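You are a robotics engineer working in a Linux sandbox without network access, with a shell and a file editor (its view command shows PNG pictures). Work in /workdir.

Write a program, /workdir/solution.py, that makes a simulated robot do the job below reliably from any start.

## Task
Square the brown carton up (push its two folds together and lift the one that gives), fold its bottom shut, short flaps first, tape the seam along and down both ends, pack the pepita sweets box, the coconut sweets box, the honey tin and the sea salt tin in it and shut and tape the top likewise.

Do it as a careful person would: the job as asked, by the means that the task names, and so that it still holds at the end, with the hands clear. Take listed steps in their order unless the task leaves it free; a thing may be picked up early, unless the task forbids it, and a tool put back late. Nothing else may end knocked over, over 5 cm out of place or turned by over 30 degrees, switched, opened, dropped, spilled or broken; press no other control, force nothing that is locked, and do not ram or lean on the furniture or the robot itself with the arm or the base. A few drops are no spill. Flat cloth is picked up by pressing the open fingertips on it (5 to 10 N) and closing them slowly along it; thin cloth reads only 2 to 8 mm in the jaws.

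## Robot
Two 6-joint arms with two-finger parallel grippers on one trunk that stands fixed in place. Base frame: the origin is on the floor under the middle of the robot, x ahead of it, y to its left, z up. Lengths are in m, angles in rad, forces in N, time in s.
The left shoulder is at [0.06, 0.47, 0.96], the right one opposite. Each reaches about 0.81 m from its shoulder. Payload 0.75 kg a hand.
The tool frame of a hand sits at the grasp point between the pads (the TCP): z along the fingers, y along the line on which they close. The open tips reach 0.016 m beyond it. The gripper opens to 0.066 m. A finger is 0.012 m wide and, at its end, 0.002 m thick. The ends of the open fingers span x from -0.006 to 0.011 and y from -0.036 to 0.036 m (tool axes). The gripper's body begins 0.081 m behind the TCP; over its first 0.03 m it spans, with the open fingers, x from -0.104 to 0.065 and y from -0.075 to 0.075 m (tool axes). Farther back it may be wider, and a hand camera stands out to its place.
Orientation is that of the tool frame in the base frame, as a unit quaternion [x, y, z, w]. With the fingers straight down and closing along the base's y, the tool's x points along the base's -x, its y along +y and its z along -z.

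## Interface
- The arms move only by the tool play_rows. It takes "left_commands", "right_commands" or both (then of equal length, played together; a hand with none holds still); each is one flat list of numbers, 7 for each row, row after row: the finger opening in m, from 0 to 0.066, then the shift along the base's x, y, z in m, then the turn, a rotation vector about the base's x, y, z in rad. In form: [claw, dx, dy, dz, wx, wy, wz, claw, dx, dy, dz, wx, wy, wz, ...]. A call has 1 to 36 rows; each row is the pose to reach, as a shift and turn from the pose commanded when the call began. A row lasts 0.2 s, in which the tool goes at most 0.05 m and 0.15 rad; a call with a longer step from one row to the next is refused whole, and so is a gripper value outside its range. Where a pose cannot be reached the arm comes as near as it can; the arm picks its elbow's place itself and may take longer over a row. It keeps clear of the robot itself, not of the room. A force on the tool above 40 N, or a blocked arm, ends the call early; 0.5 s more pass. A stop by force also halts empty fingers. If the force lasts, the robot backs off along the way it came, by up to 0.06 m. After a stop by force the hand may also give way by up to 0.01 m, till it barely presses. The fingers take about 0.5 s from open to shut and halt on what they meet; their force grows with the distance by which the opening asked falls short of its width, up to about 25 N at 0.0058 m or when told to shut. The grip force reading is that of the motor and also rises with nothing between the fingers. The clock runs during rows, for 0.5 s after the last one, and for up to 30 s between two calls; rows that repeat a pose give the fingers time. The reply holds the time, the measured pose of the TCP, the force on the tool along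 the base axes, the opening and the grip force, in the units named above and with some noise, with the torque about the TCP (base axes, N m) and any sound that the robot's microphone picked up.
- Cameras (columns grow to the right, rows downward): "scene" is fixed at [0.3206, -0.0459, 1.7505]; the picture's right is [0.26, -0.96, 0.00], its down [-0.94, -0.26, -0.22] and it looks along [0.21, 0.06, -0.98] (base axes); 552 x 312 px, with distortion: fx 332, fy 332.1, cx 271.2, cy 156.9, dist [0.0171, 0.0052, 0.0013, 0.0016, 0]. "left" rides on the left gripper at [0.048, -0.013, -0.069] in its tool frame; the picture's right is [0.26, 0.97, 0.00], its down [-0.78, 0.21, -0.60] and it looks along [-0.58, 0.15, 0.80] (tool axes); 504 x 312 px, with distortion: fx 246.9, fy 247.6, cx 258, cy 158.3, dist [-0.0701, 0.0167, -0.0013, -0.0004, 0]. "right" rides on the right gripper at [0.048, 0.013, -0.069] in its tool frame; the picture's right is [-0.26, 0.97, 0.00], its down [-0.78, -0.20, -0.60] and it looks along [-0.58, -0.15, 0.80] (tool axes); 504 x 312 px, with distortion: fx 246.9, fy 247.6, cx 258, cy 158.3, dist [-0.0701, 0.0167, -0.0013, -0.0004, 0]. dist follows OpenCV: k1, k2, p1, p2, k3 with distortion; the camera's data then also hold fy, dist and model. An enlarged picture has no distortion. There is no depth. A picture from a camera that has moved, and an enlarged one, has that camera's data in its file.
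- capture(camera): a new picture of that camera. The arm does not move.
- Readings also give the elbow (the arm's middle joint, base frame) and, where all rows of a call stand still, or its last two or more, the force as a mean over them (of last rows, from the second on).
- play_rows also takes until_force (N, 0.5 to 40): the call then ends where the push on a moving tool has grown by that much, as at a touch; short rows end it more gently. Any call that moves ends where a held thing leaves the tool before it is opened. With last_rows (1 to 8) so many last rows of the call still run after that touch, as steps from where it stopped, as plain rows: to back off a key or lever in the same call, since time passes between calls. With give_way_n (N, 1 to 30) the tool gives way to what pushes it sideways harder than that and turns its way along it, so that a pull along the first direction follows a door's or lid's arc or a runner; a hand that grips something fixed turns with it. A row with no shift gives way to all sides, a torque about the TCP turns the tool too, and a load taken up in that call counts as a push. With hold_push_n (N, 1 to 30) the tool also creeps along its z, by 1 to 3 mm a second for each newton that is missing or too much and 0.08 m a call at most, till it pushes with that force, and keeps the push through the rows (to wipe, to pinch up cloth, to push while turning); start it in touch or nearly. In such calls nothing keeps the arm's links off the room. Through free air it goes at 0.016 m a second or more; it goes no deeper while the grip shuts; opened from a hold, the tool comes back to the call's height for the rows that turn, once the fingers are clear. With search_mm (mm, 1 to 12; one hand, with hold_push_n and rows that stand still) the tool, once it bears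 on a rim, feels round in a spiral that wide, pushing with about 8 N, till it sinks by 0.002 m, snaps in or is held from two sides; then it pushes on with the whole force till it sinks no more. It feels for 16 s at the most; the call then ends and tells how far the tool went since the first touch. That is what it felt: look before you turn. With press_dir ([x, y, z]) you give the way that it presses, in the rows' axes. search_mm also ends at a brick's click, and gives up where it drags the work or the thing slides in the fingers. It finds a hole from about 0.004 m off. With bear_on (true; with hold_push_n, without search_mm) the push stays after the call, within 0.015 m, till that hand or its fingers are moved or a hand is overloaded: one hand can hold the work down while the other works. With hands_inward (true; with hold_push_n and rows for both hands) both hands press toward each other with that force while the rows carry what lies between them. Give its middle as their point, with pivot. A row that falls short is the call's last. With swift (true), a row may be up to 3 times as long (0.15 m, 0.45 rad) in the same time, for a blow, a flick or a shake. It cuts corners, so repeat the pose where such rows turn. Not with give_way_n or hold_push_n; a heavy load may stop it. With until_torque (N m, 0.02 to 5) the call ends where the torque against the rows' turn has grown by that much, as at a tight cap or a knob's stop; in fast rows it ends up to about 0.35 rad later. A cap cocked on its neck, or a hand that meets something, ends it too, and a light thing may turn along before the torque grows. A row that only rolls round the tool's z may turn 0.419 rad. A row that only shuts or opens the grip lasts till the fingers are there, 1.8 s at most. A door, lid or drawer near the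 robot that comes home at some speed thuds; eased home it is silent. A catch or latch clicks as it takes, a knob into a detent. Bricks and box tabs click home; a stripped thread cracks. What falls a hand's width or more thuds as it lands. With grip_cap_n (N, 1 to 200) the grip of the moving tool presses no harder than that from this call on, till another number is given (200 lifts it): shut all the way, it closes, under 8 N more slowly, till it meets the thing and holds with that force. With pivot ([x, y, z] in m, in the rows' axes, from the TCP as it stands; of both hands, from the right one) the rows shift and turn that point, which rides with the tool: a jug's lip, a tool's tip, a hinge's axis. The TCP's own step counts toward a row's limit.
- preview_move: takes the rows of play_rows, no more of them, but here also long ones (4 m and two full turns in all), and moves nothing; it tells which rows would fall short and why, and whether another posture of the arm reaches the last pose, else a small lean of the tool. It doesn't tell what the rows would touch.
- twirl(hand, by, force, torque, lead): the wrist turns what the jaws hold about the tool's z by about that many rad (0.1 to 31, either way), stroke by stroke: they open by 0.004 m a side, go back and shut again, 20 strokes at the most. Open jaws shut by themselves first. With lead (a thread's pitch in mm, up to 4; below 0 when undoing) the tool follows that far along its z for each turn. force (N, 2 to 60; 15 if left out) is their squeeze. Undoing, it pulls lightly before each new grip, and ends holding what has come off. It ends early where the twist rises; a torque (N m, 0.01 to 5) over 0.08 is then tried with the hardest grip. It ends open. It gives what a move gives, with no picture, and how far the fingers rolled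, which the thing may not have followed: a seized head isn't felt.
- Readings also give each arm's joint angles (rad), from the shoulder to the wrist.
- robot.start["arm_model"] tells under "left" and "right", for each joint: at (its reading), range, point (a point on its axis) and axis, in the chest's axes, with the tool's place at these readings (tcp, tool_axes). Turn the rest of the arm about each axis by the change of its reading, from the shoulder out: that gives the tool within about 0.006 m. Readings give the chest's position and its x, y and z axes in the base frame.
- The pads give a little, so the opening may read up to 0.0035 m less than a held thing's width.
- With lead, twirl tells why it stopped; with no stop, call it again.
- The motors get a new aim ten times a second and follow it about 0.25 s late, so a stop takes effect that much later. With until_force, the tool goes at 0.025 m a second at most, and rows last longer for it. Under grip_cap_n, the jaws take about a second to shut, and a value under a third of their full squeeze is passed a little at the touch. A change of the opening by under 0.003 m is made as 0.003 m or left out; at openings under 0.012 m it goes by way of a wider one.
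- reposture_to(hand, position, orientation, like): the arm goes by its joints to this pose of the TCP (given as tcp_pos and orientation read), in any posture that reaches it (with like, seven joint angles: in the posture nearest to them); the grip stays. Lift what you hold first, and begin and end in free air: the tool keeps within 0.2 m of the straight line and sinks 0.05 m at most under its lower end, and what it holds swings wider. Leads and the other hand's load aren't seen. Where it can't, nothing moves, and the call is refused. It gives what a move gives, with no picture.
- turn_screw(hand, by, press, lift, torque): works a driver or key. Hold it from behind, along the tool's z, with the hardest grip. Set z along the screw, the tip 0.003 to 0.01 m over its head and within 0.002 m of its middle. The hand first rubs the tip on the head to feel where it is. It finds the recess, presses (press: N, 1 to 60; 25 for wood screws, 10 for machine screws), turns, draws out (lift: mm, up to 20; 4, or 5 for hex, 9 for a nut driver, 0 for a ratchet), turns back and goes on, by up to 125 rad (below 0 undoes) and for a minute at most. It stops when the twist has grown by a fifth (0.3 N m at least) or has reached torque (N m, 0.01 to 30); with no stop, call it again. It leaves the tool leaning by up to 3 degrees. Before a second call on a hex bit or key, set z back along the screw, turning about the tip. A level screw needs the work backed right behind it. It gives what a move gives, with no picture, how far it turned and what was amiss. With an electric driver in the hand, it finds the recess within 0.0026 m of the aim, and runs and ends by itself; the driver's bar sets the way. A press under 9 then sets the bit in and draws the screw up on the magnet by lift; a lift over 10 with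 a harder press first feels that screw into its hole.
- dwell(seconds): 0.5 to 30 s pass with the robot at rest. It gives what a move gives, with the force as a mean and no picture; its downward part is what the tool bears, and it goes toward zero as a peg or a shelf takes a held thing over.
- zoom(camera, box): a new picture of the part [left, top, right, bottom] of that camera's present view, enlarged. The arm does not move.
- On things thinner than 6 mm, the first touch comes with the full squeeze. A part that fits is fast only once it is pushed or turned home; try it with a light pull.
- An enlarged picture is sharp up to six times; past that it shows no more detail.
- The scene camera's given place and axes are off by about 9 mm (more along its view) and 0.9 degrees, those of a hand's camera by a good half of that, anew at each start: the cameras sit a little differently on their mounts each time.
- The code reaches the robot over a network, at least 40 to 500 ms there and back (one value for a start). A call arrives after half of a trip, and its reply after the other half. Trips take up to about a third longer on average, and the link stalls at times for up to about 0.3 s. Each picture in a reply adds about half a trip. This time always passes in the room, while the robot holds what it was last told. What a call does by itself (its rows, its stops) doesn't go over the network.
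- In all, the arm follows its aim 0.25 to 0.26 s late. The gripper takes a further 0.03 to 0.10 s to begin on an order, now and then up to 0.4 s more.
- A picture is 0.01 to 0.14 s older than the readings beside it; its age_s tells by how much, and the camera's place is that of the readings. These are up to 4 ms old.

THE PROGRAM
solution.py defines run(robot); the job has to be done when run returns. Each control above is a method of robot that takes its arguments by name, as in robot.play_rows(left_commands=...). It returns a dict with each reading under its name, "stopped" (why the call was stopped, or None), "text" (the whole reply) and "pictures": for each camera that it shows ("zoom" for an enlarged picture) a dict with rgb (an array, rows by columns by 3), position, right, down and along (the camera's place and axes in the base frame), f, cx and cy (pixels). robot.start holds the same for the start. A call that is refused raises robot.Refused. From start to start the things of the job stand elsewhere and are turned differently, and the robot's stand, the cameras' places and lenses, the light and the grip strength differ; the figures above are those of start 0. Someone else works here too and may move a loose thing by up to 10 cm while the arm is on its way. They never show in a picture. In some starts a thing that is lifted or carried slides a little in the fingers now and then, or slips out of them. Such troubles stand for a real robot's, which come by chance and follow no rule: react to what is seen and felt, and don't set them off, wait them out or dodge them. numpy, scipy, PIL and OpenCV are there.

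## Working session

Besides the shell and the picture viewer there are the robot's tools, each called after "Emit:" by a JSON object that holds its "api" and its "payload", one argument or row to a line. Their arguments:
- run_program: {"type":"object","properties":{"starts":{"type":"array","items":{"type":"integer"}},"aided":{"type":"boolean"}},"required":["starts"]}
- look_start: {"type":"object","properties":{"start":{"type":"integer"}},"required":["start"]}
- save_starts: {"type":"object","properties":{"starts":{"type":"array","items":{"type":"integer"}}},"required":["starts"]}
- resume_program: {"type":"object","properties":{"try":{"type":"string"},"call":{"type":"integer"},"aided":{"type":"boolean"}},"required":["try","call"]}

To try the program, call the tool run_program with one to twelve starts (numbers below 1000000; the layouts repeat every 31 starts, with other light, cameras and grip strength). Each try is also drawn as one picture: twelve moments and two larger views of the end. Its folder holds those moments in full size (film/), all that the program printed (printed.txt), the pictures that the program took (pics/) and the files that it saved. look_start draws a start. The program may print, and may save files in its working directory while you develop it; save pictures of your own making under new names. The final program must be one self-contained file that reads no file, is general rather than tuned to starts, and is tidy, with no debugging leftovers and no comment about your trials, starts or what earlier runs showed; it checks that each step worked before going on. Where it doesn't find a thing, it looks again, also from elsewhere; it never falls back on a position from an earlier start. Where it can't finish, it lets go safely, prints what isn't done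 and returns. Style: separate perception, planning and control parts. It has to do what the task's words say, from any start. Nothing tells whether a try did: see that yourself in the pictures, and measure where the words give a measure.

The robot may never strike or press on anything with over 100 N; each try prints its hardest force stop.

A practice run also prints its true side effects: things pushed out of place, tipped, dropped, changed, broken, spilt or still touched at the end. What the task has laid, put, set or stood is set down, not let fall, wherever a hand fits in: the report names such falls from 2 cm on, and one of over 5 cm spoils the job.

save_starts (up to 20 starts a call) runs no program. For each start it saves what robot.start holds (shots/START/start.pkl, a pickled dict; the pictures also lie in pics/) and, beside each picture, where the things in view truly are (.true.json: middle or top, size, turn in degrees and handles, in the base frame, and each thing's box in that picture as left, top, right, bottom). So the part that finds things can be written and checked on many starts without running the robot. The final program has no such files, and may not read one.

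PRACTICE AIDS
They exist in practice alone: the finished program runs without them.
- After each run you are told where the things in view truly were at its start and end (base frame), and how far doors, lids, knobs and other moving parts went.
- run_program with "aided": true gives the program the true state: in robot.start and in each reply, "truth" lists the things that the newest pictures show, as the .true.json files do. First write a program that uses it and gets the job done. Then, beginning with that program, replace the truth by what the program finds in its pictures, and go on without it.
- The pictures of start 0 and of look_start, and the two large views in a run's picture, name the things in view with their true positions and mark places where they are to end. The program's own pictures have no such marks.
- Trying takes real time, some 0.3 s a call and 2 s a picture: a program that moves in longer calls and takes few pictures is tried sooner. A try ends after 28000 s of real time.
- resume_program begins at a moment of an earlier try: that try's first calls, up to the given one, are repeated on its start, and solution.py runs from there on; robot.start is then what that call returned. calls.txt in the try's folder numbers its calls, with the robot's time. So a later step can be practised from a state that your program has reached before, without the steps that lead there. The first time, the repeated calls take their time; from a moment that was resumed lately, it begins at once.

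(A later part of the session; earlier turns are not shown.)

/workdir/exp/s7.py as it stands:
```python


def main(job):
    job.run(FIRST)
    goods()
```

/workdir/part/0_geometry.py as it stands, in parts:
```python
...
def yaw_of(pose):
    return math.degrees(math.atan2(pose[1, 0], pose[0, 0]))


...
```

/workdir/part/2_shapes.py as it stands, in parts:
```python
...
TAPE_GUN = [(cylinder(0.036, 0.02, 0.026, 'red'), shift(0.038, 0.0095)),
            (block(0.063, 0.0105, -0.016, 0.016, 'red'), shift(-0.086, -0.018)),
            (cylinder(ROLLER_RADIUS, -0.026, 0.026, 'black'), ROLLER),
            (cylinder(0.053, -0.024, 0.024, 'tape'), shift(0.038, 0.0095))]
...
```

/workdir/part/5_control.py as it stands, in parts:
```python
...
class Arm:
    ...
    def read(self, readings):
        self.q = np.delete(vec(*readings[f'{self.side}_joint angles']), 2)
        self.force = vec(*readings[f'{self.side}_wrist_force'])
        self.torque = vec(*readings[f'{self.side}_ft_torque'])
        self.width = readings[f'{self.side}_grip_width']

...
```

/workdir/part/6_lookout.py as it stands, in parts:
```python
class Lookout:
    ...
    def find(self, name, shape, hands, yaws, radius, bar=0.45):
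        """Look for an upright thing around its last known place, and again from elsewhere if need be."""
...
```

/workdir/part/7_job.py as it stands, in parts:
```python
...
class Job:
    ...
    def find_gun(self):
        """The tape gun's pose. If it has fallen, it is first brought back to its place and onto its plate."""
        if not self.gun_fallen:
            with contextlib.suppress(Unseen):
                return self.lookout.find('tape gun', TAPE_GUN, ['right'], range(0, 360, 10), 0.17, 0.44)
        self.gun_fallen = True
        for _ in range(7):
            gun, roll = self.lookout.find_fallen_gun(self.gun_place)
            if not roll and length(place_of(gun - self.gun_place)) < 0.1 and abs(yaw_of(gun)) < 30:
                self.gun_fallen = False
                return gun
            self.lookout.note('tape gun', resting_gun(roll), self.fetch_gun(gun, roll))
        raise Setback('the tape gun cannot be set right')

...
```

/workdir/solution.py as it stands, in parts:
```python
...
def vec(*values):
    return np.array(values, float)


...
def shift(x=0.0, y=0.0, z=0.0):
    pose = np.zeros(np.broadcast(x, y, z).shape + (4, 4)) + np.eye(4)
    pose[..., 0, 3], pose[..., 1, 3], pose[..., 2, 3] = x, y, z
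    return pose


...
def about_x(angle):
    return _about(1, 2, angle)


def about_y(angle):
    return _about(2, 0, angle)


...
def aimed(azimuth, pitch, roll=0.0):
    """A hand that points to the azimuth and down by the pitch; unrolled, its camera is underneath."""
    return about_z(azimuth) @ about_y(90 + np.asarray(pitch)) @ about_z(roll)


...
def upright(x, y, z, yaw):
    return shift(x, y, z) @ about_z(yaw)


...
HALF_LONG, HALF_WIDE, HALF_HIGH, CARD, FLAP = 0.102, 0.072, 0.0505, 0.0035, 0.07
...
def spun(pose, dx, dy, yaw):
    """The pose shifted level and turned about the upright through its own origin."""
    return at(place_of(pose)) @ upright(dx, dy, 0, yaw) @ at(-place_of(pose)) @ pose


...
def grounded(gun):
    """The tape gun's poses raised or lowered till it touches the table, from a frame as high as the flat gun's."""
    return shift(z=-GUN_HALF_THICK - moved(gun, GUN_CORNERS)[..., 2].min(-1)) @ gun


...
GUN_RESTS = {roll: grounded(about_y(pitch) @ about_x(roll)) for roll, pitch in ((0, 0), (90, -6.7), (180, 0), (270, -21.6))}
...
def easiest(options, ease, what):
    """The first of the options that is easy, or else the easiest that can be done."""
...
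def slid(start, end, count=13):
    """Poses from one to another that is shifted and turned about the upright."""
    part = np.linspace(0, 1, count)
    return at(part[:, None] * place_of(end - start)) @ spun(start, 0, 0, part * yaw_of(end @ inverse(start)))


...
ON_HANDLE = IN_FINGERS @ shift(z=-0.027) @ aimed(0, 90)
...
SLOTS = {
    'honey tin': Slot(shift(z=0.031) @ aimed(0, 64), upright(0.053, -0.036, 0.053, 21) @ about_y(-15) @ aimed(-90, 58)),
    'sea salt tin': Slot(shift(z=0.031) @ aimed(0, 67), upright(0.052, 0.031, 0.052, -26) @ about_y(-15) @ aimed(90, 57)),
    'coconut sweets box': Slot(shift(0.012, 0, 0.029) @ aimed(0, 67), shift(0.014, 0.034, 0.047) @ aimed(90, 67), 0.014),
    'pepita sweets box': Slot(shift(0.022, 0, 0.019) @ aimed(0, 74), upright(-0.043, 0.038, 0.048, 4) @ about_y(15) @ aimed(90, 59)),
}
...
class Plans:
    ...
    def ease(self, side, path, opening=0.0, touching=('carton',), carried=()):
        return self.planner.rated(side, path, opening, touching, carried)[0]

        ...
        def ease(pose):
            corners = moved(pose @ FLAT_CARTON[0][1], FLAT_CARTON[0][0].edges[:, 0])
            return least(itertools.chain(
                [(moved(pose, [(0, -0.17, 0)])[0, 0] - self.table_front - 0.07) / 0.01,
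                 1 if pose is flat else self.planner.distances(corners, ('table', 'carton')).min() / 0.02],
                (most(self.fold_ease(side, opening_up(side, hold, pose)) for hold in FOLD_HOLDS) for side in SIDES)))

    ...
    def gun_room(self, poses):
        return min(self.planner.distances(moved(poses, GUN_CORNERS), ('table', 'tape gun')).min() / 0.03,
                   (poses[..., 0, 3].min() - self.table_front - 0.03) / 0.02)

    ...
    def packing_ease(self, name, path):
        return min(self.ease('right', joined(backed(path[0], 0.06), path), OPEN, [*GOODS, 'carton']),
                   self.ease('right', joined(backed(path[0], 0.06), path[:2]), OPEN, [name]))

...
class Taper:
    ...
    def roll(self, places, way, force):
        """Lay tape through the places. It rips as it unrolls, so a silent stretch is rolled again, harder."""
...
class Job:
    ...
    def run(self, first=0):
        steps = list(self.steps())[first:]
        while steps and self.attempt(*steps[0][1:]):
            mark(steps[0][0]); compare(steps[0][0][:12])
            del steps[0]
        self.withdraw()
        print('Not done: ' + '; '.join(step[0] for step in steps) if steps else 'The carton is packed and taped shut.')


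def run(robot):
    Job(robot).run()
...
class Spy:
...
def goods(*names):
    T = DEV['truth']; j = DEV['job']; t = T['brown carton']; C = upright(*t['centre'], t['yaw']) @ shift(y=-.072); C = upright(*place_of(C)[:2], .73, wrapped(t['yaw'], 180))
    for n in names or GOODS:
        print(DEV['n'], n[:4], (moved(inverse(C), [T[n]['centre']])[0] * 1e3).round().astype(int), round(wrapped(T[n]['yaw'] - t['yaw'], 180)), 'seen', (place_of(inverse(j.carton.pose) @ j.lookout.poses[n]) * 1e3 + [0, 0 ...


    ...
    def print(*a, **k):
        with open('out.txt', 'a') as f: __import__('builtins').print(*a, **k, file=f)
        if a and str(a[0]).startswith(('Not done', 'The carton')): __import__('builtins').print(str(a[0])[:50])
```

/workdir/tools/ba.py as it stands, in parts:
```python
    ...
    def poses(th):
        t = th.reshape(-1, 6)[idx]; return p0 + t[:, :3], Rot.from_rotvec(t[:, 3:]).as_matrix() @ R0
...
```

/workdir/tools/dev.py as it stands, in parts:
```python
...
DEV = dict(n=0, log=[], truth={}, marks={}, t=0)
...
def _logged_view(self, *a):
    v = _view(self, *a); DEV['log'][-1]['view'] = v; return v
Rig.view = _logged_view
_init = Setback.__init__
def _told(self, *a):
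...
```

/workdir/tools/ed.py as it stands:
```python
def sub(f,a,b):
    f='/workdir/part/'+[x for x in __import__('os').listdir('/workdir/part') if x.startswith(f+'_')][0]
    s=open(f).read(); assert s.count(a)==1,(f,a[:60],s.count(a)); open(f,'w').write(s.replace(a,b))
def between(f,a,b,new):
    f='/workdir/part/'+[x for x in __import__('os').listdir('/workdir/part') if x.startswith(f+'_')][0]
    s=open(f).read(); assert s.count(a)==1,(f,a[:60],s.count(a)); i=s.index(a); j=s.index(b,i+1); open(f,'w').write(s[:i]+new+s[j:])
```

```bash
cd /workdir; cat > /tmp/e.py <<'E'
exec(open('/workdir/tools/ed.py').read())
sub('7', '''            with contextlib.suppress(Unseen):
                return self.lookout.find('tape gun', TAPE_GUN, ['right'], range(0, 360, 10), 0.17, 0.44)''',
'''            yaws = yaw_of(self.lookout.poses['tape gun']) + np.arange(-50, 51, 10)
            with contextlib.suppress(Unseen):
                return self.lookout.find('tape gun', TAPE_GUN, ['right'], yaws, 0.17, 0.43)''')
s = open('/workdir/tools/dev.py').read()
s = s.replace('''DEV['log'][-1]['view'] = v; return v''', '''DEV['log'][-1]['view'] = v
    for e in [e for e in DEV['log'] if 'view' in e][:-12 if DEV['job'].lookout.table_z else 0]: e['view'].rgb = e['view'].smooth = None; e['view']._colours = {}
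    return v''')
open('/workdir/tools/dev.py', 'w').write(s)
E
python3 /tmp/e.py; grep -n "class View" -A22 part/1_perception.py; grep -nE "print\(|mark\(|state\(|compare\(|goods\(|first" part/*.py | cut -c1-170
```

```text
24:class View:
25-    """A picture with its camera's pose, and what stood in front of the things when it was taken."""
26-
27-    def __init__(self, picture, camera, joints=None):
28-        self.camera, self.joints = camera, joints
29-        self.rgb = np.ascontiguousarray(picture['rgb'], np.uint8)
30-        self.size = vec(self.rgb.shape[1], self.rgb.shape[0])
31-        self.focal = vec(picture['f'], picture.get('fy') or picture['f'])
32-        self.middle = vec(picture['cx'], picture['cy'])
33-        self.distortion = np.zeros(5) if picture.get('dist') is None else vec(*picture['dist'])
34-        self.told_pose = at(picture['position'])
35-        axes = np.column_stack([picture['right'], picture['down'], picture['along']])
36-        self.told_pose[:3, :3] = Rotation.from_matrix(axes).as_matrix()
37-        self.pose = self.told_pose
38-        self.balls = np.zeros((0, 3)), np.zeros(0)
39-        self.screens = []
40-        self.smooth = cv2.GaussianBlur(self.rgb.astype(np.float32) / 255, (0, 0), 0.7)
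41-        self._colours = {}
42-
43-    @property
44-    def eye(self):
45-        return place_of(self.pose)
46-
part/1_perception.py:140:    second, first = np.partition(likeness, -2, axis=1)[:, -2:].T
part/1_perception.py:141:    a = np.flatnonzero((likeness.argmax(0)[best] == np.arange(len(best))) & (1 - first < 0.64 * (1 - second)))
part/1_perception.py:155:    first = np.cumsum([0] + [len(slopes) for slopes, _ in marks])
part/1_perception.py:156:    picture = np.repeat(np.arange(len(views)), np.diff(first))
part/1_perception.py:157:    pairs = [paired(views[i], marks[i], views[j], marks[j]) + first[[i, j]]
part/1_perception.py:159:    mark, members = np.arange(first[-1]), {}
part/3_planning.py:136:    """The least of the eases, which are not worked out further than to the first that cannot be done."""
part/3_planning.py:146:    """The greatest of the eases, which are not worked out further than to the first easy one."""
part/3_planning.py:156:    """The first of the options that is easy, or else the easiest that can be done."""
part/4_strokes.py:242:    first, last = start @ shift(z=BALANCE), end @ shift(z=-BALANCE - 0.002)
part/4_strokes.py:243:    frames = joined([raised(first, 0.06)] * 7, raised(last, 0.035), last, last, raised(last, 0.05))
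part/4_strokes.py:253:    """A piece of work for one hand, with the paths in the carton's frame that would do it, the best first."""
part/4z_plans.py:66:        """The right hand's paths to stand the carton up. A twisted pinch first turns the carton as it lies."""
part/5_control.py:55:    def first_in_reach(self, poses):
part/5_control.py:114:        for first in range(1, len(paths[0]), 36):
part/5_control.py:117:                arm, poses = self.arms[side], path[first:first + 36]
part/5_control.py:215:        hand = self.right.first_in_reach(self.frame @ at(self.drift) @ goal @ askew @ self.hold @ about_z(self.twist))
part/5_control.py:234:        print('FS' * ('snap' in self.rig.sounds), end='')
part/5_control.py:244:            print('[sw%.1f %.0f %s]' % (*give[:2], np.round(give[2:] * 1e3).astype(int)), end=' ')
part/5_control.py:271:        print('%.1f/%.0f%s' % (borne, self.twist, self.rig.sounds.replace('rip', 'r').replace('snap', 'S').replace(', ', '')), end=' ')
part/5_control.py:288:        print('|', end=' ')
part/6_lookout.py:108:            print('f%.0f' % (100 * match), end=' ')
part/6_lookout.py:124:                print('fallen', roll, point, '%.0f' % yaw_of(pose), ['%.2f' % f[1] for f in found.values()])
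part/6_lookout.py:151:        print('packed %.2f' % match, end=' ')
part/6_lookout.py:170:        print('slide %.0f' % (slide * 1e3), end=' ')
part/6_lookout.py:175:        print('bare', bare, end=' ')
part/6_lookout.py:185:            print('confirm', name, offset * 1e3, match)
part/6_lookout.py:195:            print('m' + '/'.join('%.0f' % (100 * f[1]) for f in found), end=' ')
part/7_job.py:26:                print(f'Setback: {setback}')
part/7_job.py:92:        """The tape gun's pose. If it has fallen, it is first brought back to its place and onto its plate."""
part/7_job.py:147:        mark('folds')
part/7_job.py:161:            print('seat', [round(float(e * 1e3), 1) for e in errors.values()], end=' ')
part/7_job.py:168:        state('30 %.4f %.4f' % (span, gain))
part/7_job.py:190:            state('up')
part/7_job.py:232:        compare('creased'); mark('creased')
part/7_job.py:246:        state('nipped %.4f' % self.right.width)
part/7_job.py:251:        compare('nipped'); mark('nipped')
part/7_job.py:287:        state('locked')
part/7_job.py:301:        state('held')
part/7_job.py:312:            print('The tape gun has slipped from the hand.')
part/7_job.py:320:        if not taper.parted or not taper.unbroken and self.strips < 2:      # a second strip need only mend the first
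part/7_job.py:337:        mark('hoisted')
part/7_job.py:345:            print(f'Setback: {setback}')
part/7_job.py:364:        print('flat', legs['down'][0][2], end=' ')
part/7_job.py:407:        state('squeezed %.4f' % span)
part/7_job.py:410:        state('turned %.4f' % length(place_of(self.left.pose - self.right.pose)))
part/7_job.py:425:        compare('moved'); mark('moved')
part/7_job.py:451:        mark('shut')
part/7_job.py:485:            mark('over')
part/7_job.py:488:        state('low %.4f' % self.right.width); goods(name)
part/7_job.py:502:        goods(name); mark(name)
part/7_job.py:517:    def run(self, first=0):
part/7_job.py:518:        steps = list(self.steps())[first:]
part/7_job.py:520:            mark(steps[0][0]); compare(steps[0][0][:12])
part/7_job.py:523:        print('Not done: ' + '; '.join(step[0] for step in steps) if steps else 'The carton is packed and taped shut.')
```

```bash
cd /workdir; cat > /tmp/e.py <<'E'
import re
exec(open('/workdir/tools/ed.py').read())
sub('7', '''    def run(self, first=0):
        steps = list(self.steps())[first:]
''', '''    def run(self):
        steps = list(self.steps())
''')
for f in ('5_control', '6_lookout', '7_job'):
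    p = '/workdir/part/%s.py' % f; out = []
    for l in open(p).read().split('\n'):
        if re.match(r'\s+(print|mark|state|compare|goods)\(', l) and not re.search(r"Setback: |has slipped from the hand|Not done", l) and '# dev' not in l:
            l += '  # dev'
        out.append(l)
    open(p, 'w').write('\n'.join(out))
s = open('/workdir/tools/mk').read()
s = s.replace("if 'final' not in sys.argv:", "if 'final' in sys.argv:\n    src = ''.join(l for l in src.splitlines(True) if not l.rstrip().endswith('# dev')).rstrip() + '\\n'\nelse:")
open('/workdir/tools/mk', 'w').write(s)
open('/workdir/exp/s7.py', 'w').write('''

def main(job):
    Job.steps = lambda self, f=Job.steps: list(f(self))[FIRST:]
    job.run()
    goods()
''')
E
python3 /tmp/e.py; tools/mk final; grep -nE "print\(|mark\(|state\(|compare\(|goods\(" solution.py; python3 -m pyflakes solution.py; awk 'length > 125' solution.py | wc -l; awk '{print length}' solution.py | sort -n | tail -3; cat part/0_geometry.py
```

```text
2058:                print(f'Setback: {setback}')
2335:            print('The tape gun has slipped from the hand.')
2367:            print(f'Setback: {setback}')
2536:        print('Not done: ' + '; '.join(step[0] for step in steps) if steps else 'The carton is packed and taped shut.')
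4
127
128
133
"""Square up a flat carton, tape its bottom shut, pack four things in it and tape its top shut.

The file has five parts: geometry and the robot's model, perception, planning, control and the job.
Lengths are in m, forces in N, joint angles in rad and all other angles in degrees. A pose is a
4 x 4 matrix in the base frame, a path is an array of poses, and a hand's pose is that of the point
between its fingertips.
"""
import contextlib
import itertools
import math
from typing import NamedTuple

import cv2
import numpy as np
from scipy import sparse
from scipy.optimize import least_squares, minimize
from scipy.sparse.csgraph import dijkstra
from scipy.spatial.transform import Rotation

# ======================================================================================================
# Geometry and the robot's model
# ======================================================================================================

X, Y, Z = np.eye(3)


def vec(*values):
    return np.array(values, float)


def length(v):
    return np.linalg.norm(v, axis=-1)


def unit(v):
    return v / (length(v)[..., None] + 1e-12)


def wrapped(angle, period=360):
    return (angle + period / 2) % period - period / 2


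def shift(x=0.0, y=0.0, z=0.0):
    pose = np.zeros(np.broadcast(x, y, z).shape + (4, 4)) + np.eye(4)
    pose[..., 0, 3], pose[..., 1, 3], pose[..., 2, 3] = x, y, z
    return pose


def at(point):
    return shift(*np.moveaxis(np.asarray(point, float), -1, 0))


def _about(i, j, angle):
    pose = np.zeros(np.shape(angle) + (4, 4)) + np.eye(4)
    cos, sin = np.cos(np.radians(angle)), np.sin(np.radians(angle))
    pose[..., i, i], pose[..., j, j], pose[..., j, i], pose[..., i, j] = cos, cos, sin, -sin
    return pose


def about_x(angle):
    return _about(1, 2, angle)


def about_y(angle):
    return _about(2, 0, angle)


def about_z(angle):
    return _about(0, 1, angle)


def turned(rotation_vector):
    pose = np.zeros(np.shape(rotation_vector)[:-1] + (4, 4)) + np.eye(4)
    pose[..., :3, :3] = Rotation.from_rotvec(rotation_vector).as_matrix()
    return pose


def place_of(pose):
    return pose[..., :3, 3]


def turn_of(pose):
    return Rotation.from_matrix(pose[..., :3, :3]).as_rotvec()


def yaw_of(pose):
    return math.degrees(math.atan2(pose[1, 0], pose[0, 0]))


def inverse(pose):
    return np.linalg.inv(pose)


def moved(pose, points):
    """The points (n x 3) as each of the poses places them."""
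    return np.asarray(points) @ np.swapaxes(pose[..., :3, :3], -1, -2) + pose[..., None, :3, 3]


def aimed(azimuth, pitch, roll=0.0):
    """A hand that points to the azimuth and down by the pitch; unrolled, its camera is underneath."""
    return about_z(azimuth) @ about_y(90 + np.asarray(pitch)) @ about_z(roll)


def filled_in(paths, step, turn):
    """Paths of equal length with poses put in, so that no step is over `step` m or `turn` degrees."""
    paths = [np.asarray(path) for path in paths]
    shifts = [np.diff(place_of(path), axis=0) for path in paths]
    turns = [turn_of(path[1:] @ inverse(path[:-1])) for path in paths]
    counts = np.maximum(length(np.array(shifts)) / step, np.degrees(length(np.array(turns))) / turn)
    counts = np.maximum(np.ceil(counts.max(axis=0) - 1e-6), 1).astype(int)
    leg = np.repeat(np.arange(len(counts)), counts)
    part = np.concatenate([np.arange(1, n + 1) / n for n in counts])[:, None]
    result = []
    for path, along, around in zip(paths, shifts, turns):
        poses = turned(around[leg] * part) @ path[leg]
        poses[:, :3, 3] = place_of(path[leg]) + along[leg] * part
        result.append(np.concatenate([path[:1], poses]))
    return result


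OPEN = 0.066
FINGERTIPS = shift(0.002, 0, 0.016)
JOINT_LOW = vec(-3.054, -1.815, 0.35, -3.054, -1.833, -3.054)
JOINT_HIGH = vec(3.054, 1.222, 2.9, 3.054, 2.199, 3.054)
JOINT_GIVE = vec(14, 2.6, 2.85, 12.4, 7.3, 10) * 1e-3      # rad per N m
JOINT_DRAG = vec(5, 10.3, 7, 3.2, 2.5, 5) * 1e-3           # rad by which friction holds a joint back
LINK_MASSES = ((1, 0.8, (0.042, 0, 0.21)), (2, 0.75, (0, 0, 0.18)), (6, 0.8, (-0.02, 0, -0.121)))


class Kinematics:
    """One arm's geometry, with the errors of its mount and of its joints' zeros."""

    UPPER_ARM = shift(0.0595, 0, 0.3)
    FOREARM = shift(0, 0, 0.3)
    HAND = shift(0, 0, 0.1998) @ FINGERTIPS

    def __init__(self, side, errors=np.zeros(12)):
        self.mirror = -1.0 if side == 'left' else 1.0
        self.signs = vec(self.mirror, 1, 1, self.mirror, 1, self.mirror)
        self.zeros = errors[:6]
        self.mount = at(vec(0.06, -0.47 * self.mirror, 0.96) + errors[6:9]) @ turned(errors[9:12])

    def links(self, q):
        """The poses of the six joints and of the hand."""
        a = np.moveaxis(np.degrees((q + self.zeros) * self.signs), -1, 0)
        steps = (self.mount @ about_z(a[0]), about_y(a[1]), self.UPPER_ARM @ about_y(a[2]),
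                 self.FOREARM @ about_z(a[3]), about_y(a[4]), about_z(a[5]), self.HAND)
        return list(itertools.accumulate(steps, np.matmul))

    def hand(self, q):
        return self.links(q)[6]

    def postures(self, hand):
        """The two sets of joint angles that reach each pose; not numbers where it is out of reach."""
        wrist = inverse(self.mount) @ hand @ inverse(self.HAND)
        x, y, z = np.moveaxis(place_of(wrist), -1, 0)
        upper, fore, kink = math.hypot(0.0595, 0.3), 0.3, math.atan2(0.0595, 0.3)
        cos = (x * x + y * y + z * z - upper ** 2 - fore ** 2) / (2 * upper * fore)
        bend = np.arccos(np.where(np.abs(cos) <= 1, cos, np.nan))
        waist = np.arctan2(y, x)
        lean = np.arctan2(np.hypot(x, y), z) - np.arctan2(fore * np.sin(bend), upper + fore * cos)
        rest = about_y(-np.degrees(lean + bend)) @ about_z(-np.degrees(waist)) @ wrist
        both = [np.stack([waist, lean - kink, bend + kink,
                          np.arctan2(k * rest[..., 1, 2], k * rest[..., 0, 2]),
                          k * np.arccos(np.clip(rest[..., 2, 2], -1, 1)),
                          np.arctan2(k * rest[..., 2, 1], -k * rest[..., 2, 0])], -1) for k in (1, -1)]
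        return np.array(both) * self.signs - self.zeros

    def torques(self, links, link, point, force):
        """What a force at a point of one link does to the joints."""
        joints = np.stack(links[:6], -3)
        axes = np.stack([joints[..., i, :3, k] for i, k in enumerate((2, 1, 1, 2, 1, 2))], -2)
        levers = moved(links[link], [point]) - place_of(joints)
        moments = np.cross(levers, np.asarray(force)[..., None, :])
        return (moments * axes).sum(-1) * self.signs * (np.arange(6) <= link)

    def balls(self, q, opening, carried=()):
        """Centres and radii of balls that cover the arm, and what it carries, at each posture."""
        fingers = [(x, side * (opening / 2 + y), z, r) for side in (-1, 1) for x, y, z, r in (
            (0, 0.002, -0.006, 0.006), (-0.001, 0.005, -0.021, 0.010),
            (-0.002, 0.009, -0.043, 0.017), (-0.002, 0.01, -0.071, 0.025))]
        rail = [(-0.017, y, -0.101, 0.027) for y in (-0.055, -0.02, 0.02, 0.055)]
        body = [(-0.057, 0, -0.136, 0.03), (-0.092, 0, -0.131, 0.032), (0.046, 0.013 * self.mirror, -0.086, 0.02),
                (0, 0, -0.14, 0.04), (0, 0, -0.18, 0.04), (0, 0, -0.216, 0.042)]
        upper_arm = [(0, 0, z, 0.055) for z in (0.05, 0.13, 0.21, 0.29)]
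        forearm = [(0, 0, 0, 0.06)] + [(0, 0, z, 0.042) for z in (0.07, 0.13, 0.19, 0.25)]
        links = self.links(q)
        groups = [(links[1], np.array(upper_arm)), (links[2], np.array(forearm)),
                  (links[6], np.array(fingers + rail + body + list(carried)))]
        return (np.concatenate([moved(pose, group[:, :3]) for pose, group in groups], -2),
                np.concatenate([group[:, 3] for _, group in groups]))
python3.13: No module named pyflakes
```

```bash
cd /workdir; sed -n 1,224p part/1_perception.py
```

```text
# ======================================================================================================
# Perception: pictures
# ======================================================================================================

# Each colour's range of hue, of saturation and of brightness.
COLOURS = {
    'card': ((20, 44), (0.28, 0.75), (0.03, 1.1)),
    'tape': ((20, 40), (0.61, 1.1), (0.1, 1.1)),
    'yellow': ((36, 54), (0.6, 1.1), (0.2, 1.1)),
    'lime': ((58, 110), (0.28, 1.1), (0.1, 1.1)),
    'blue': ((190, 235), (0.25, 1.1), (0.1, 1.1)),
    'pink': ((-30, 16), (0.16, 1.1), (0.1, 1.1)),
    'red': ((-12, 15), (0.45, 1.1), (0.1, 1.1)),
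    'black': ((-200, 200), (-1, 2), (-1, 0.24)),
    'steel': ((-150, 60), (-1, 0.22), (0.2, 1.1)),
    'table': ((62, 170), (0.05, 0.34), (0.14, 1.1)),
}


def within(value, low, high, softness):
    return np.clip(np.minimum(value - low, high - value) / softness + 0.5, 0, 1)


class View:
    """A picture with its camera's pose, and what stood in front of the things when it was taken."""

    def __init__(self, picture, camera, joints=None):
        self.camera, self.joints = camera, joints
        self.rgb = np.ascontiguousarray(picture['rgb'], np.uint8)
        self.size = vec(self.rgb.shape[1], self.rgb.shape[0])
        self.focal = vec(picture['f'], picture.get('fy') or picture['f'])
        self.middle = vec(picture['cx'], picture['cy'])
        self.distortion = np.zeros(5) if picture.get('dist') is None else vec(*picture['dist'])
        self.told_pose = at(picture['position'])
        axes = np.column_stack([picture['right'], picture['down'], picture['along']])
        self.told_pose[:3, :3] = Rotation.from_matrix(axes).as_matrix()
        self.pose = self.told_pose
        self.balls = np.zeros((0, 3)), np.zeros(0)
        self.screens = []
        self.smooth = cv2.GaussianBlur(self.rgb.astype(np.float32) / 255, (0, 0), 0.7)
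        self._colours = {}

    @property
    def eye(self):
        return place_of(self.pose)

    def pixels(self, points):
        local = (points - self.eye) @ self.pose[:3, :3]
        x, y = np.moveaxis(local[..., :2] / np.maximum(local[..., 2:], 1e-4), -1, 0).clip(-9, 9)
        k1, k2, p1, p2, _ = self.distortion
        r2 = np.minimum(x * x + y * y, 2.5)
        gain = 1 + k1 * r2 + k2 * r2 * r2 + 2 * p1 * y + 2 * p2 * x
        return np.stack([x * gain + p2 * r2, y * gain + p1 * r2], -1) * self.focal + self.middle

    def slopes(self, pixels):
        """The directions of the pixels' rays, as x / z and y / z in the camera's axes."""
        lens = np.eye(3)
        lens[:2, :2], lens[:2, 2] = np.diag(self.focal), self.middle
        return cv2.undistortPoints(np.asarray(pixels, float)[:, None], lens, self.distortion)[:, 0]

    def sees(self, points):
        """Whether each point is in the picture and not behind the robot or a screen."""
        pixels = self.pixels(points)
        rays = points - self.eye
        seen = ((pixels > 2) & (pixels < self.size - 3)).all(-1) & (rays @ self.pose[:3, 2] > 0.02)
        centres, radii = self.balls[0] - self.eye, self.balls[1] * 1.15
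        apart = length(centres) > radii + 0.012
        centres, radii = centres[apart], radii[apart]
        along = unit(rays) @ centres.T
        crossed = (length(centres) ** 2 - along ** 2 < radii ** 2) & (along > 0) & (along < length(rays)[:, None])
        for solid, pose in self.screens:
            seen &= ~(solid.entry(pose, self.eye, points) < 1)
        return seen & ~crossed.any(1)

    def colour(self, name):
        """How well each pixel has the colour, from 0 to 1. Glare and sheen make colours paler."""
        if name not in self._colours:
            hue, saturation, brightness = cv2.split(cv2.cvtColor(self.smooth, cv2.COLOR_RGB2HSV))
            hues, saturations, brightnesses = COLOURS[name]
            glare = within(brightness, 0.985, 2, 0.02)
            sheen = within(brightness, 0.68, 2, 0.15) * (name == 'red')
            leeway = np.ptp(hues) / 2 + (0 if name == 'table' else 20) * glare
            self._colours[name] = (within(wrapped(hue - np.mean(hues)), -leeway, leeway, 5)
                                   * within(saturation * (1 + 0.6 * np.maximum(glare, sheen)), saturations[0], 9, 0.07)
                                   * within(saturation, -9, saturations[1], 0.07)
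                                   * within(brightness, *brightnesses, 0.06)).astype(np.float32)
        return self._colours[name]


def sampled(image, pixels):
    return cv2.remap(image, pixels.astype(np.float32), None, cv2.INTER_LINEAR, borderMode=cv2.BORDER_REPLICATE)


# ======================================================================================================
# Perception: where the arms and the cameras truly are
# ======================================================================================================

class Calibration:
    """The errors of both arms and of all three cameras, found from pictures of the same marks."""

    ARM = [0.015] * 3 + [0.05] * 3 + [0.002] * 3 + [0.007] * 3
    HAND_CAMERA = [0.004, 0.004, 0.007] + [0.006] * 3
    SPREAD = np.array((ARM + HAND_CAMERA) * 2 + [0.012] * 3 + [0.015] * 3)
    FIRST = {'left': 0, 'right': 18, 'scene': 24}

    def __init__(self, errors=np.zeros(42)):
        self.errors = errors

    def arm(self, side):
        return Kinematics(side, self.errors[self.FIRST[side]:][:12])

    def camera_poses(self, views):
        poses = np.array([view.told_pose for view in views])
        for camera in {view.camera for view in views}:
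            own = [i for i, view in enumerate(views) if view.camera == camera]
            error = self.errors[self.FIRST[camera] + 12:][:6]
            carrier = np.eye(4)
            if camera != 'scene':
                q = np.array([views[i].joints for i in own])
                carrier = self.arm(camera).hand(q) @ inverse(Kinematics(camera).hand(q))
            poses[own] = carrier @ poses[own] @ at(error[:3]) @ turned(error[3:])
        return poses


def marks_in(view):
    """Distinct spots of a picture, away from the dark robot: their rays' slopes and their looks."""
    grey = (255 * (cv2.cvtColor(view.rgb, cv2.COLOR_RGB2GRAY) / 255) ** 0.7).astype(np.uint8)
    dark = ((view.smooth.max(2) < 0.36) & (np.ptp(view.smooth, axis=2) < 0.06)).astype(np.uint8)
    dark = cv2.dilate(cv2.erode(dark, np.ones((9, 9))), np.ones((19, 19)))
    spots, looks = cv2.SIFT_create(1200, contrastThreshold=0.02).detectAndCompute(grey, 1 - dark)
    if len(spots) < 2:
        return np.zeros((2, 2)), np.zeros((2, 128))
    return view.slopes(np.array([spot.pt for spot in spots]) - 0.25), np.sqrt(looks / looks.sum(1, keepdims=True))


def paired(view_a, marks_a, view_b, marks_b):
    """The marks that two pictures share, as pairs of their numbers."""
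    likeness = marks_a[1] @ marks_b[1].T
    best = likeness.argmax(1)
    second, first = np.partition(likeness, -2, axis=1)[:, -2:].T
    a = np.flatnonzero((likeness.argmax(0)[best] == np.arange(len(best))) & (1 - first < 0.64 * (1 - second)))
    rays = [unit(np.c_[slopes, np.ones(len(a))] @ view.pose[:3, :3].T)
            for view, slopes in ((view_a, marks_a[0][a]), (view_b, marks_b[0][best[a]]))]
    a = a[np.abs(np.cross(*rays) @ unit(view_b.eye - view_a.eye)) < 0.15]
    if len(a) >= 12 and length(view_b.eye - view_a.eye) > 0.01:
        _, fits = cv2.findEssentialMat(marks_a[0][a], marks_b[0][best[a]], np.eye(3), cv2.USAC_MAGSAC, 0.999, 0.005)
        if fits is not None and fits.sum() >= 12:
            return np.c_[a, best[a]][fits[:, 0] > 0]
    return np.zeros((0, 2), int)


def sightings(views):
    """For each sighting of a mark that three or more pictures show: the picture, the mark and the slopes."""
    marks = [marks_in(view) for view in views]
    first = np.cumsum([0] + [len(slopes) for slopes, _ in marks])
    picture = np.repeat(np.arange(len(views)), np.diff(first))
    pairs = [paired(views[i], marks[i], views[j], marks[j]) + first[[i, j]]
             for i, j in itertools.combinations(range(len(views)), 2)]
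    mark, members = np.arange(first[-1]), {}
    for i, j in np.vstack(sorted(pairs, key=len, reverse=True)):
        one, other = members.get(mark[i], {picture[i]: i}), members.get(mark[j], {picture[j]: j})
        if not one.keys() & other.keys():
            mark[list(other.values())] = mark[i]
            members[mark[i]] = {**one, **other}
    kept = np.bincount(mark)[mark] >= 3
    return picture[kept], np.unique(mark[kept], return_inverse=True)[1], np.vstack([s for s, _ in marks])[kept]


def summed_by(index, values):
    sums = np.zeros((index.max() + 1,) + values.shape[1:])
    np.add.at(sums, index, values)
    return sums


def block_rows(blocks, columns, count):
    """A sparse matrix with one block in each block row."""
    shape = len(blocks) * blocks.shape[1], count * blocks.shape[2]
    return sparse.bsr_matrix((blocks, columns, np.arange(len(blocks) + 1)), shape=shape).tocsr()


def camera_rates(errors, views):
    """The cameras' poses, and how they shift and turn with each of the errors."""
    poses = Calibration(errors).camera_poses(views)
    nudged = np.array([Calibration(errors + step).camera_poses(views) for step in np.eye(len(errors)) * 1e-5])
    spin = (nudged @ inverse(poses))[..., (2, 0, 1), (1, 2, 0)]
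    return poses, np.concatenate([place_of(nudged - poses), spin], -1).reshape(len(errors), -1).T / 1e-5


def calibrated(views):
    """Bundle adjustment. Gives the calibration, the well seen marks, and the largest doubt about a joint."""
    picture, mark, slopes = sightings(views)
    if len(mark) < 300:
        return Calibration(), np.zeros((0, 3)), math.inf
    focal = np.array([view.focal[0] for view in views])[picture]
    errors, count, prior = np.zeros(42), mark.max() + 1, Calibration.SPREAD ** -2.0
    poses = Calibration().camera_poses(views)[picture]
    rays = unit(np.einsum('nij,nj->ni', poses[:, :3, :3], np.c_[slopes, np.ones(len(mark))]))
    across = 1.002 * np.eye(3) - rays[:, :, None] * rays[:, None]
    points = np.linalg.solve(summed_by(mark, across), summed_by(mark, across @ (place_of(poses) + rays)[..., None]))
    points = points[..., 0]
    for scale in (20, 20, 10, 10, 5, 3, 2, 1, 1, 0.7, 0.7, 0.7, 0.7):
        poses, rates = camera_rates(errors, views)
        to_camera = np.swapaxes(poses[picture, :3, :3], 1, 2)
        rays = points[mark] - place_of(poses)[picture]
        local = np.einsum('nij,nj->ni', to_camera, rays)
        depth = np.maximum(local[:, 2:], 0.05)
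        miss = local[:, :2] / depth - slopes
        off = length(miss) * focal / scale
        weight = (local[:, 2] > 0.05) * focal / scale / np.sqrt(1 + off ** 2) / (1 + (off / 3) ** 2)
        by_point = to_camera[:, :2] - (local[:, :2] / depth)[..., None] * to_camera[:, 2:]
        by_point *= (weight[:, None] / depth)[..., None]
        by_pose = block_rows(np.concatenate([-by_point, np.cross(by_point, rays[:, None])], 2), picture, len(views))
        doubts = np.linalg.inv(np.eye(3) + summed_by(mark, np.swapaxes(by_point, 1, 2) @ by_point))
        by_point, give = block_rows(by_point, mark, count), block_rows(doubts, np.arange(count), count)
        miss = (miss * weight[:, None]).ravel()
        mixed, pull = by_pose.T @ by_point, by_point.T @ miss
        firmness = rates.T @ ((by_pose.T @ by_pose - mixed @ give @ mixed.T) @ rates) + np.diag(prior)
        step = -np.linalg.solve(firmness, rates.T @ (by_pose.T @ miss - mixed @ (give @ pull)) + errors * prior)
        errors = errors + step
        points = points - (give @ (pull + mixed.T @ (rates @ step))).reshape(-1, 3)
    points = points[(np.trace(doubts, axis1=1, axis2=2) < 0.012 ** 2) & (summed_by(mark, off < 1.5) >= 3)]
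    return Calibration(errors), points, np.sqrt(np.diag(np.linalg.inv(firmness)))[[3, 4, 21, 22]].max()
```

```bash
cd /workdir; awk 'length > 122 {print FILENAME": "FNR": "$0}' part/*.py | grep -v '# dev'; cat > /tmp/u.py <<'E'
import ast, re, collections
s = open('/workdir/solution.py').read(); t = ast.parse(s)
words = collections.Counter(re.findall(r'\w+', s))
names = [n.name for n in ast.walk(t) if isinstance(n, (ast.FunctionDef, ast.ClassDef))] + [n.id for n in ast.walk(t) if isinstance(n, ast.Name) and isinstance(n.ctx, ast.Store)] + [n.attr for n in ast.walk(t) if isinstance(n, ast.Attribute) and isinstance(n.ctx, ast.Store)]
print('unused', sorted({n for n in names if words[n] < 2}))
for f in ast.walk(t):
    if isinstance(f, ast.FunctionDef):
        st = {n.id for n in ast.walk(f) if isinstance(n, ast.Name) and isinstance(n.ctx, ast.Store)} | {a.arg for a in f.args.args}
        ld = {n.id for n in ast.walk(f) if isinstance(n, ast.Name) and isinstance(n.ctx, ast.Load)}
        if st - ld - {'_', 'self'}: print(f.name, st - ld - {'_', 'self'})
E
python3 /tmp/u.py; sed -n 1,175p part/4_strokes.py
```

```text
part/2_shapes.py: 265: GUN_RESTS = {roll: grounded(about_y(pitch) @ about_x(roll)) for roll, pitch in ((0, 0), (90, -6.7), (180, 0), (270, -21.6))}
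part/4_strokes.py: 32:     tips = shift(along, -0.2 * np.cos(tilt) - 0.14 * np.cos(wall) - gap, CARD + 0.005 * np.sin(tilt) + 0.14 * np.sin(wall))
part/4_strokes.py: 155:     across, beside = shift(vec(-0.058, -0.02), vec(-0.015, 0.046), HALF_HIGH + 0.003) @ aimed(yaw - vec(0, 9), vec(28, 30))
part/4_strokes.py: 302:     'pepita sweets box': Slot(shift(0.022, 0, 0.019) @ aimed(0, 74), upright(-0.043, 0.038, 0.048, 4) @ about_y(15) @ aimed(90, 59)),
part/4z_plans.py: 129:         return easiest([spun(gun, dx, dy, 0) for dy in (-0.11, -0.08, -0.05) for dx in (0, -0.04, 0.04)], lambda spot: min(
part/4z_plans.py: 130:             self.gun_room(spot), self.ease('right', slid(gun, spot) @ ON_HANDLE, 0.05, ['tape gun'])), 'move the tape gun')
part/4z_plans.py: 191:         return end, {STROKES[name].side: easiest(paths(name, end), lambda parts: ease(name, parts), name) for name in names}
part/4z_plans.py: 197:             [self.room(pose)], (self.ease('right', pose @ slot.path, OPEN) for slot in SLOTS.values()))), 'pack the carton')
part/4z_plans.py: 211:         return easiest(self.packings(name, pose, carton_pose), lambda path: self.packing_ease(name, path), f'pack the {name}')
part/4z_plans.py: 240:         spots = grid(np.arange(max(0.33, self.table_front + 0.05), 0.56, 0.03), np.arange(-0.12, 0.08, 0.02), self.table_z,
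part/5_control.py: 217:         self.rig.follow({'left': self.left.goal, 'right': hand}, 0.05, {'left': self.axes @ holding, 'right': self.axes @ push})
part/6_lookout.py: 115:         """Look for the tape gun in each of its rests, from afar and then closely. Gives its upright frame and its roll."""
part/6_lookout.py: 120:                 found = {roll: located(resting_gun(roll), views, point, radius, range(0, 360, 15), step) for roll in GUN_RESTS}
part/6_lookout.py: 189:         """Look for the opened carton, which is expected to be as given, or as one of the others, but may stand elsewhere."""
unused []
# ======================================================================================================
# Planning: the hands' paths for each piece of work
# ======================================================================================================

def raised(pose, height):
    return shift(z=height) @ pose


def backed(pose, distance):
    return pose @ shift(z=-distance)


def joined(*paths):
    return np.concatenate([np.reshape(path, (-1, 4, 4)) for path in paths])


def hovering(path, height=0.05):
    return joined(raised(path[0], height), path)


def slid(start, end, count=13):
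    """Poses from one to another that is shifted and turned about the upright."""
    part = np.linspace(0, 1, count)
    return at(part[:, None] * place_of(end - start)) @ spun(start, 0, 0, part * yaw_of(end @ inverse(start)))


def in_fold(side, hold, wall=0.0, tilt=0.0, gap=0.0):
    """A hand's closed tips in its fold, with the right wall lifted by `wall` and the lowest one by `tilt`."""
    (pitch, lean, along), (wall, tilt, gap) = hold, np.broadcast_arrays(np.radians(wall), np.radians(tilt), gap)
    if side == 'left':
        return shift(along, gap, CARD + 0.205 * np.sin(tilt)) @ aimed(-90, pitch, -90) @ about_y(-lean)
    tips = shift(along, -0.2 * np.cos(tilt) - 0.14 * np.cos(wall) - gap, CARD + 0.005 * np.sin(tilt) + 0.14 * np.sin(wall))
    return tips @ aimed(90, pitch, 90) @ about_y(-lean)


# Steeper or more leaning hands would meet the fold's upper lip before their tips are in its groove.
FOLD_HOLDS = [(pitch, lean, along) for pitch, lean in ((50, 0), (48, 12), (48, -12), (54, 0), (47, 24), (52, 12))
              for along in (-0.02, -0.038)]
LIFTED = 78                # so far the right wall is lifted, which leaves room for the left hand
OVERBENT = 137             # so far the creases are bent for them to spring back to square


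def opening_up(side, hold, flat):
    return hovering(flat @ in_fold(side, hold, (2, 2, 45, LIFTED), gap=(0.014, 0, 0, 0)), 0.03)


def overbending(side, holds, flat, bed):
    """A hand's path as the opened carton is brought to the bed, bent past square there and let go."""
    return joined(flat @ in_fold(side, holds[0], LIFTED, 25),
                  bed @ in_fold(side, holds[1], (LIFTED, LIFTED, LIFTED, 82, 87, 87),
                                (35, OVERBENT - LIFTED, 35, 18, 6, 6), (0, 0, 0, 0, 0, 0.012)))


def squaring(side, holds, flat, bed):
    return joined(opening_up(side, holds[0], flat), overbending(side, holds, flat, bed))


def pressing_flat(lean):
    return shift(-0.02, -0.15, 2.8 * CARD) @ aimed(0, 90 - lean)


# From the flat carton's frame to that of the squared one, which lies with its bottom toward the robot.
LYING = shift(0, -0.1, HALF_WIDE + CARD / 2) @ about_y(-90) @ about_z(90)
ON_FLAPS, ON_BOTTOM = HALF_HIGH + FLAP, HALF_HIGH + CARD


def pinch(carton, flap, along, depth, lean, roll):
    """A hand that has a flap between its fingers, in the carton's frame."""
    hinge = at(moved(carton.shear, [place_of(HINGES[flap])])[0]) @ about_z(90 * flap - carton.skew * (1 - flap % 2))
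    return hinge @ about_y(-carton.upper[flap]) @ shift(0, along, FLAP - depth) @ aimed(90, 90 - lean, roll)


PINCH_LEANS = (-20, 0.005), (-30, 0), (-40, -0.005), (-48, -0.015)


def standing_up(lying, standing):
    """The carton's poses as it is tipped up over its far edge while it is brought round to where it is to stand."""
    part = np.linspace(0, 1, 19)
    tip = 90 * np.minimum(part * 1.3, 1)
    yaw = wrapped(yaw_of(standing) - yaw_of(lying))
    middle = place_of(lying) + part[:, None] * place_of(standing - lying)
    middle[:, 2] = (standing[2, 3] + ON_FLAPS * (np.sin(np.radians(tip)) - 1)
                    + (HALF_WIDE + CARD / 2) * np.cos(np.radians(tip)))
    return at(middle) @ about_z(yaw * part ** 2) @ at(-place_of(lying)) @ lying @ about_x(tip)


def on_flap(flap, angle, radius, along=0.0):
    """The point on a flap's outer face, as a pose with the carton's axes."""
    return at(place_of(HINGES[flap] @ about_y(-np.asarray(angle)) @ shift(0.003, along, radius)))


FINGER_TAPER = 0.445       # how fast a finger thickens from its tip

# A push on an upright flap's face would shove the light carton away, so the closed fingers' sloping side bears down
# on its edge. Each row: the flap's angle, where on it they bear, how far their tips jut beyond that, and their pitch.
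ONTO_EDGE = (0, 0.082, 0.02, 4), (0, FLAP, 0.02, 4)
NEAR_FOLD, LEFT_FOLD, RIGHT_FOLD = (
    ONTO_EDGE + tuple((angle, FLAP, beyond, pitch) for angle, pitch in ((28, 12), (42, 20), *last))
    for beyond, *last in ((0.016, (58, 23), (73, 26), (86, 31)), (0.019, (58, 26), (72, 33), (84, 40)),
                          (0.019, (58, 23), (75, 26), (89, 27))))
FAR_FOLD = ((0, 0.082, 0.02, 40), (0, FLAP, 0.02, 40), (28, FLAP, 0.02, 33), (42, FLAP, 0.02, 35),
            (58, FLAP, 0.018, 44), (75, 0.054, 0, 54), (90, 0.052, 0, 64))
SHORT_PUSHES = np.outer((0, 4, 9, 7, 5, 5, 6), -Z)
LONG_PUSHES = np.outer((0, 5, 11, 9, 8, 7, 8), -Z) + np.outer((0, 0, 2, 2, 1.5, 1, 0), -X)      # in the hinge's axes


def folding(flap, rows, along, yaw, roll):
    angle, radius, beyond, pitch = np.transpose(rows)
    return hovering(on_flap(flap, angle, radius, along) @ aimed(yaw, pitch) @ shift(-FINGER_TAPER * beyond, 0, beyond)
                    @ about_z(roll), 0.03)


def easing_off(path):
    """The way back from a fold, on which the flap rises without the tips catching on its edge."""
    return raised(path[:-5:-1], vec(0.003, 0.01, 0.02, 0.035))


ASTRIDE = 0.055            # the opening of a hand that stands astride a wall or a flap


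def nipping(lean, side):
    """The right hand comes down astride the near wall, where it can nip the near flap against that wall.

    It leans toward the robot, and a little to one side so that its camera clears the long flaps.
    """
    hand = about_y(-lean) @ aimed(90, 90 + 8 * side, 90 + 90 * side)
    inner_tips = shift(vec(0.022, 0.04, 0.047, 0.046, 0.039) - HALF_LONG, -0.022 * side,
                       vec(0.06, 0.045, 0.028, 0.003, -0.022) + HALF_HIGH - CARD)
    return hovering(inner_tips @ hand @ shift(y=-side * ASTRIDE / 2), 0.03)


SPRUNG = 53                # so far a creased long flap stays folded when nothing holds it
PRESSING = vec(24, 42, 58, 75, 90)       # the angles through which a flap that has sprung back is pressed down again


def backing(yaw):
    """The left hand's closed tips stand at the near wall, so that the carton cannot slide toward the robot."""
    return shift(-HALF_LONG - vec(0.025, 0.003), -0.022, 0.03) @ aimed(yaw, 28, -90)


def holding_far_short(pitch):
    """The right hand stands astride the right flap, and its inner finger brings the far flap down."""
    tip = on_flap(FAR, PRESSING + 4, 0.052, -0.028)
    return hovering(tip @ aimed(0, pitch - (90 - PRESSING) / 5) @ shift(y=-ASTRIDE / 2), 0.035)


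def folding_left_long(yaw):
    """The left hand creases the left flap, lets it rise and presses it down again with its tips short of the seam."""
    crease = folding(LEFT, LEFT_FOLD, 0.04, yaw, -90)
    return joined(crease, easing_off(crease), on_flap(LEFT, PRESSING, 0.053, 0.04) @ aimed(yaw, 35, -90))


def holding_shut(yaw):
    """The left hand's closed fingers lie across both long flaps, and later beside the seam to let the tape gun pass."""
    across, beside = shift(vec(-0.058, -0.02), vec(-0.015, 0.046), HALF_HIGH + 0.003) @ aimed(yaw - vec(0, 9), vec(28, 30))
    return joined(hovering([across], 0.02), raised(across, 0.02), hovering([beside], 0.02))


# The hand on the tape gun's handle, in the gun's frame. The deeper the grip, the more twist it bears.
ON_HANDLE = IN_FINGERS @ shift(z=-0.027) @ aimed(0, 90)
GUN_MASS, GUN_BALANCE = 0.5, moved(inverse(ON_HANDLE), [(0.02, -0.005, 0)])[0]
CARRIED_GUN = tuple((*moved(inverse(ON_HANDLE), [(x, y, 0)])[0], radius) for x, y, radius in (
    (0.038, 0.0095, 0.054), (0.135, -0.04, 0.024), (0.1, -0.03, 0.03), (-0.1, -0.018, 0.017), (-0.14, -0.018, 0.017)))


def hoisting(gun):
    """The lying tape gun's poses as it is rolled upright on its roller's end, so that it cannot droop."""
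    roll = np.r_[0:85:7, 90]
    turns = about_x(roll) @ about_z(-np.interp(roll, (0, 40, 90), (0, 45, 70)))
    foot = ROLLER @ shift(z=-GUN_HALF_THICK)
    lift = ROLLER_RADIUS * length(turns[:, :2, 2]) + 0.04 * (roll == 90)
    return gun @ foot @ shift(z=lift) @ turns @ inverse(foot)


# For each of the tape gun's rests: by how much it may be rolled on, so that it tips over toward its plate.
```

```bash
cd /workdir; cat > /tmp/e.py <<'E'
exec(open('/workdir/tools/ed.py').read())
sub('2', "GUN_RESTS = {roll: grounded(about_y(pitch) @ about_x(roll)) for roll", "GUN_RESTS = {roll: grounded(about_y(pitch) @ about_x(roll))\n             for roll")
sub('4', "np.cos(wall) - gap, CARD + 0.005", "np.cos(wall) - gap,\n                 CARD + 0.005")
sub('4', """    across, beside = shift(vec(-0.058, -0.02), vec(-0.015, 0.046), HALF_HIGH + 0.003) @ aimed(yaw - vec(0, 9), vec(28, 30))
""", """    across = shift(-0.058, -0.015, HALF_HIGH + 0.003) @ aimed(yaw, 28)
    beside = shift(-0.02, 0.046, HALF_HIGH + 0.003) @ aimed(yaw - 9, 30)
""")
sub('4', "@ aimed(0, 74), upright(-0.043", "@ aimed(0, 74),\n                              upright(-0.043")
sub('4z', """        return easiest([spun(gun, dx, dy, 0) for dy in (-0.11, -0.08, -0.05) for dx in (0, -0.04, 0.04)], lambda spot: min(
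            self.gun_room(spot), self.ease('right', slid(gun, spot) @ ON_HANDLE, 0.05, ['tape gun'])), 'move the tape gun')
""", """        def ease(spot):
            return min(self.gun_room(spot), self.ease('right', slid(gun, spot) @ ON_HANDLE, 0.05, ['tape gun']))

        spots = [spun(gun, dx, dy, 0) for dy in (-0.11, -0.08, -0.05) for dx in (0, -0.04, 0.04)]
        return easiest(spots, ease, 'move the tape gun')
""")
sub('4z', "lambda parts: ease(name, parts), name) for name in names}", "lambda parts: ease(name, parts), name)\n                     for name in names}")
sub('4z', "for slot in SLOTS.values()))), 'pack the carton')", "for slot in SLOTS.values()))),\n            'pack the carton')")
sub('4z', "lambda path: self.packing_ease(name, path), f'pack the {name}')", "lambda path: self.packing_ease(name, path),\n                       f'pack the {name}')")
sub('4z', "np.arange(-0.12, 0.08, 0.02), self.table_z,\n                     (-20", "np.arange(-0.12, 0.08, 0.02),\n                     self.table_z, (-20")
sub('5', "'right': hand}, 0.05, {'left'", "'right': hand}, 0.05,\n                        {'left'")
sub('6', "from afar and then closely. Gives its upright frame and its roll.", "from afar and then closely. Gives its frame and its roll.")
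sub('6', "range(0, 360, 15), step) for roll in GUN_RESTS}", "range(0, 360, 15), step)\n                         for roll in GUN_RESTS}")
sub('6', "Look for the opened carton, which is expected to be as given, or as one of the others, but may stand elsewhere.", "Look for the opened carton, which should be as expected or as one of the others, but may stand elsewhere.")
sub('7', "            del steps[0]\n", "            print(f'Done: {steps.pop(0)[0]}')\n")
E
python3 /tmp/e.py; tools/mk; tools/dry 3 2>&1 | tail -3 | cut -c1-200; rm -rf backup/part_091; cp -r part backup/part_091; tools/mk final; tail -12 solution.py
```

```text
f100 f100 pDone: put the tape gun back
The carton is packed and taped shut.
calls 697 t 1228
        yield 'put the tape gun back', self.put_gun_back

    def run(self):
        steps = list(self.steps())
        while steps and self.attempt(*steps[0][1:]):
            print(f'Done: {steps.pop(0)[0]}')
        self.withdraw()
        print('Not done: ' + '; '.join(step[0] for step in steps) if steps else 'The carton is packed and taped shut.')


def run(robot):
    Job(robot).run()
```

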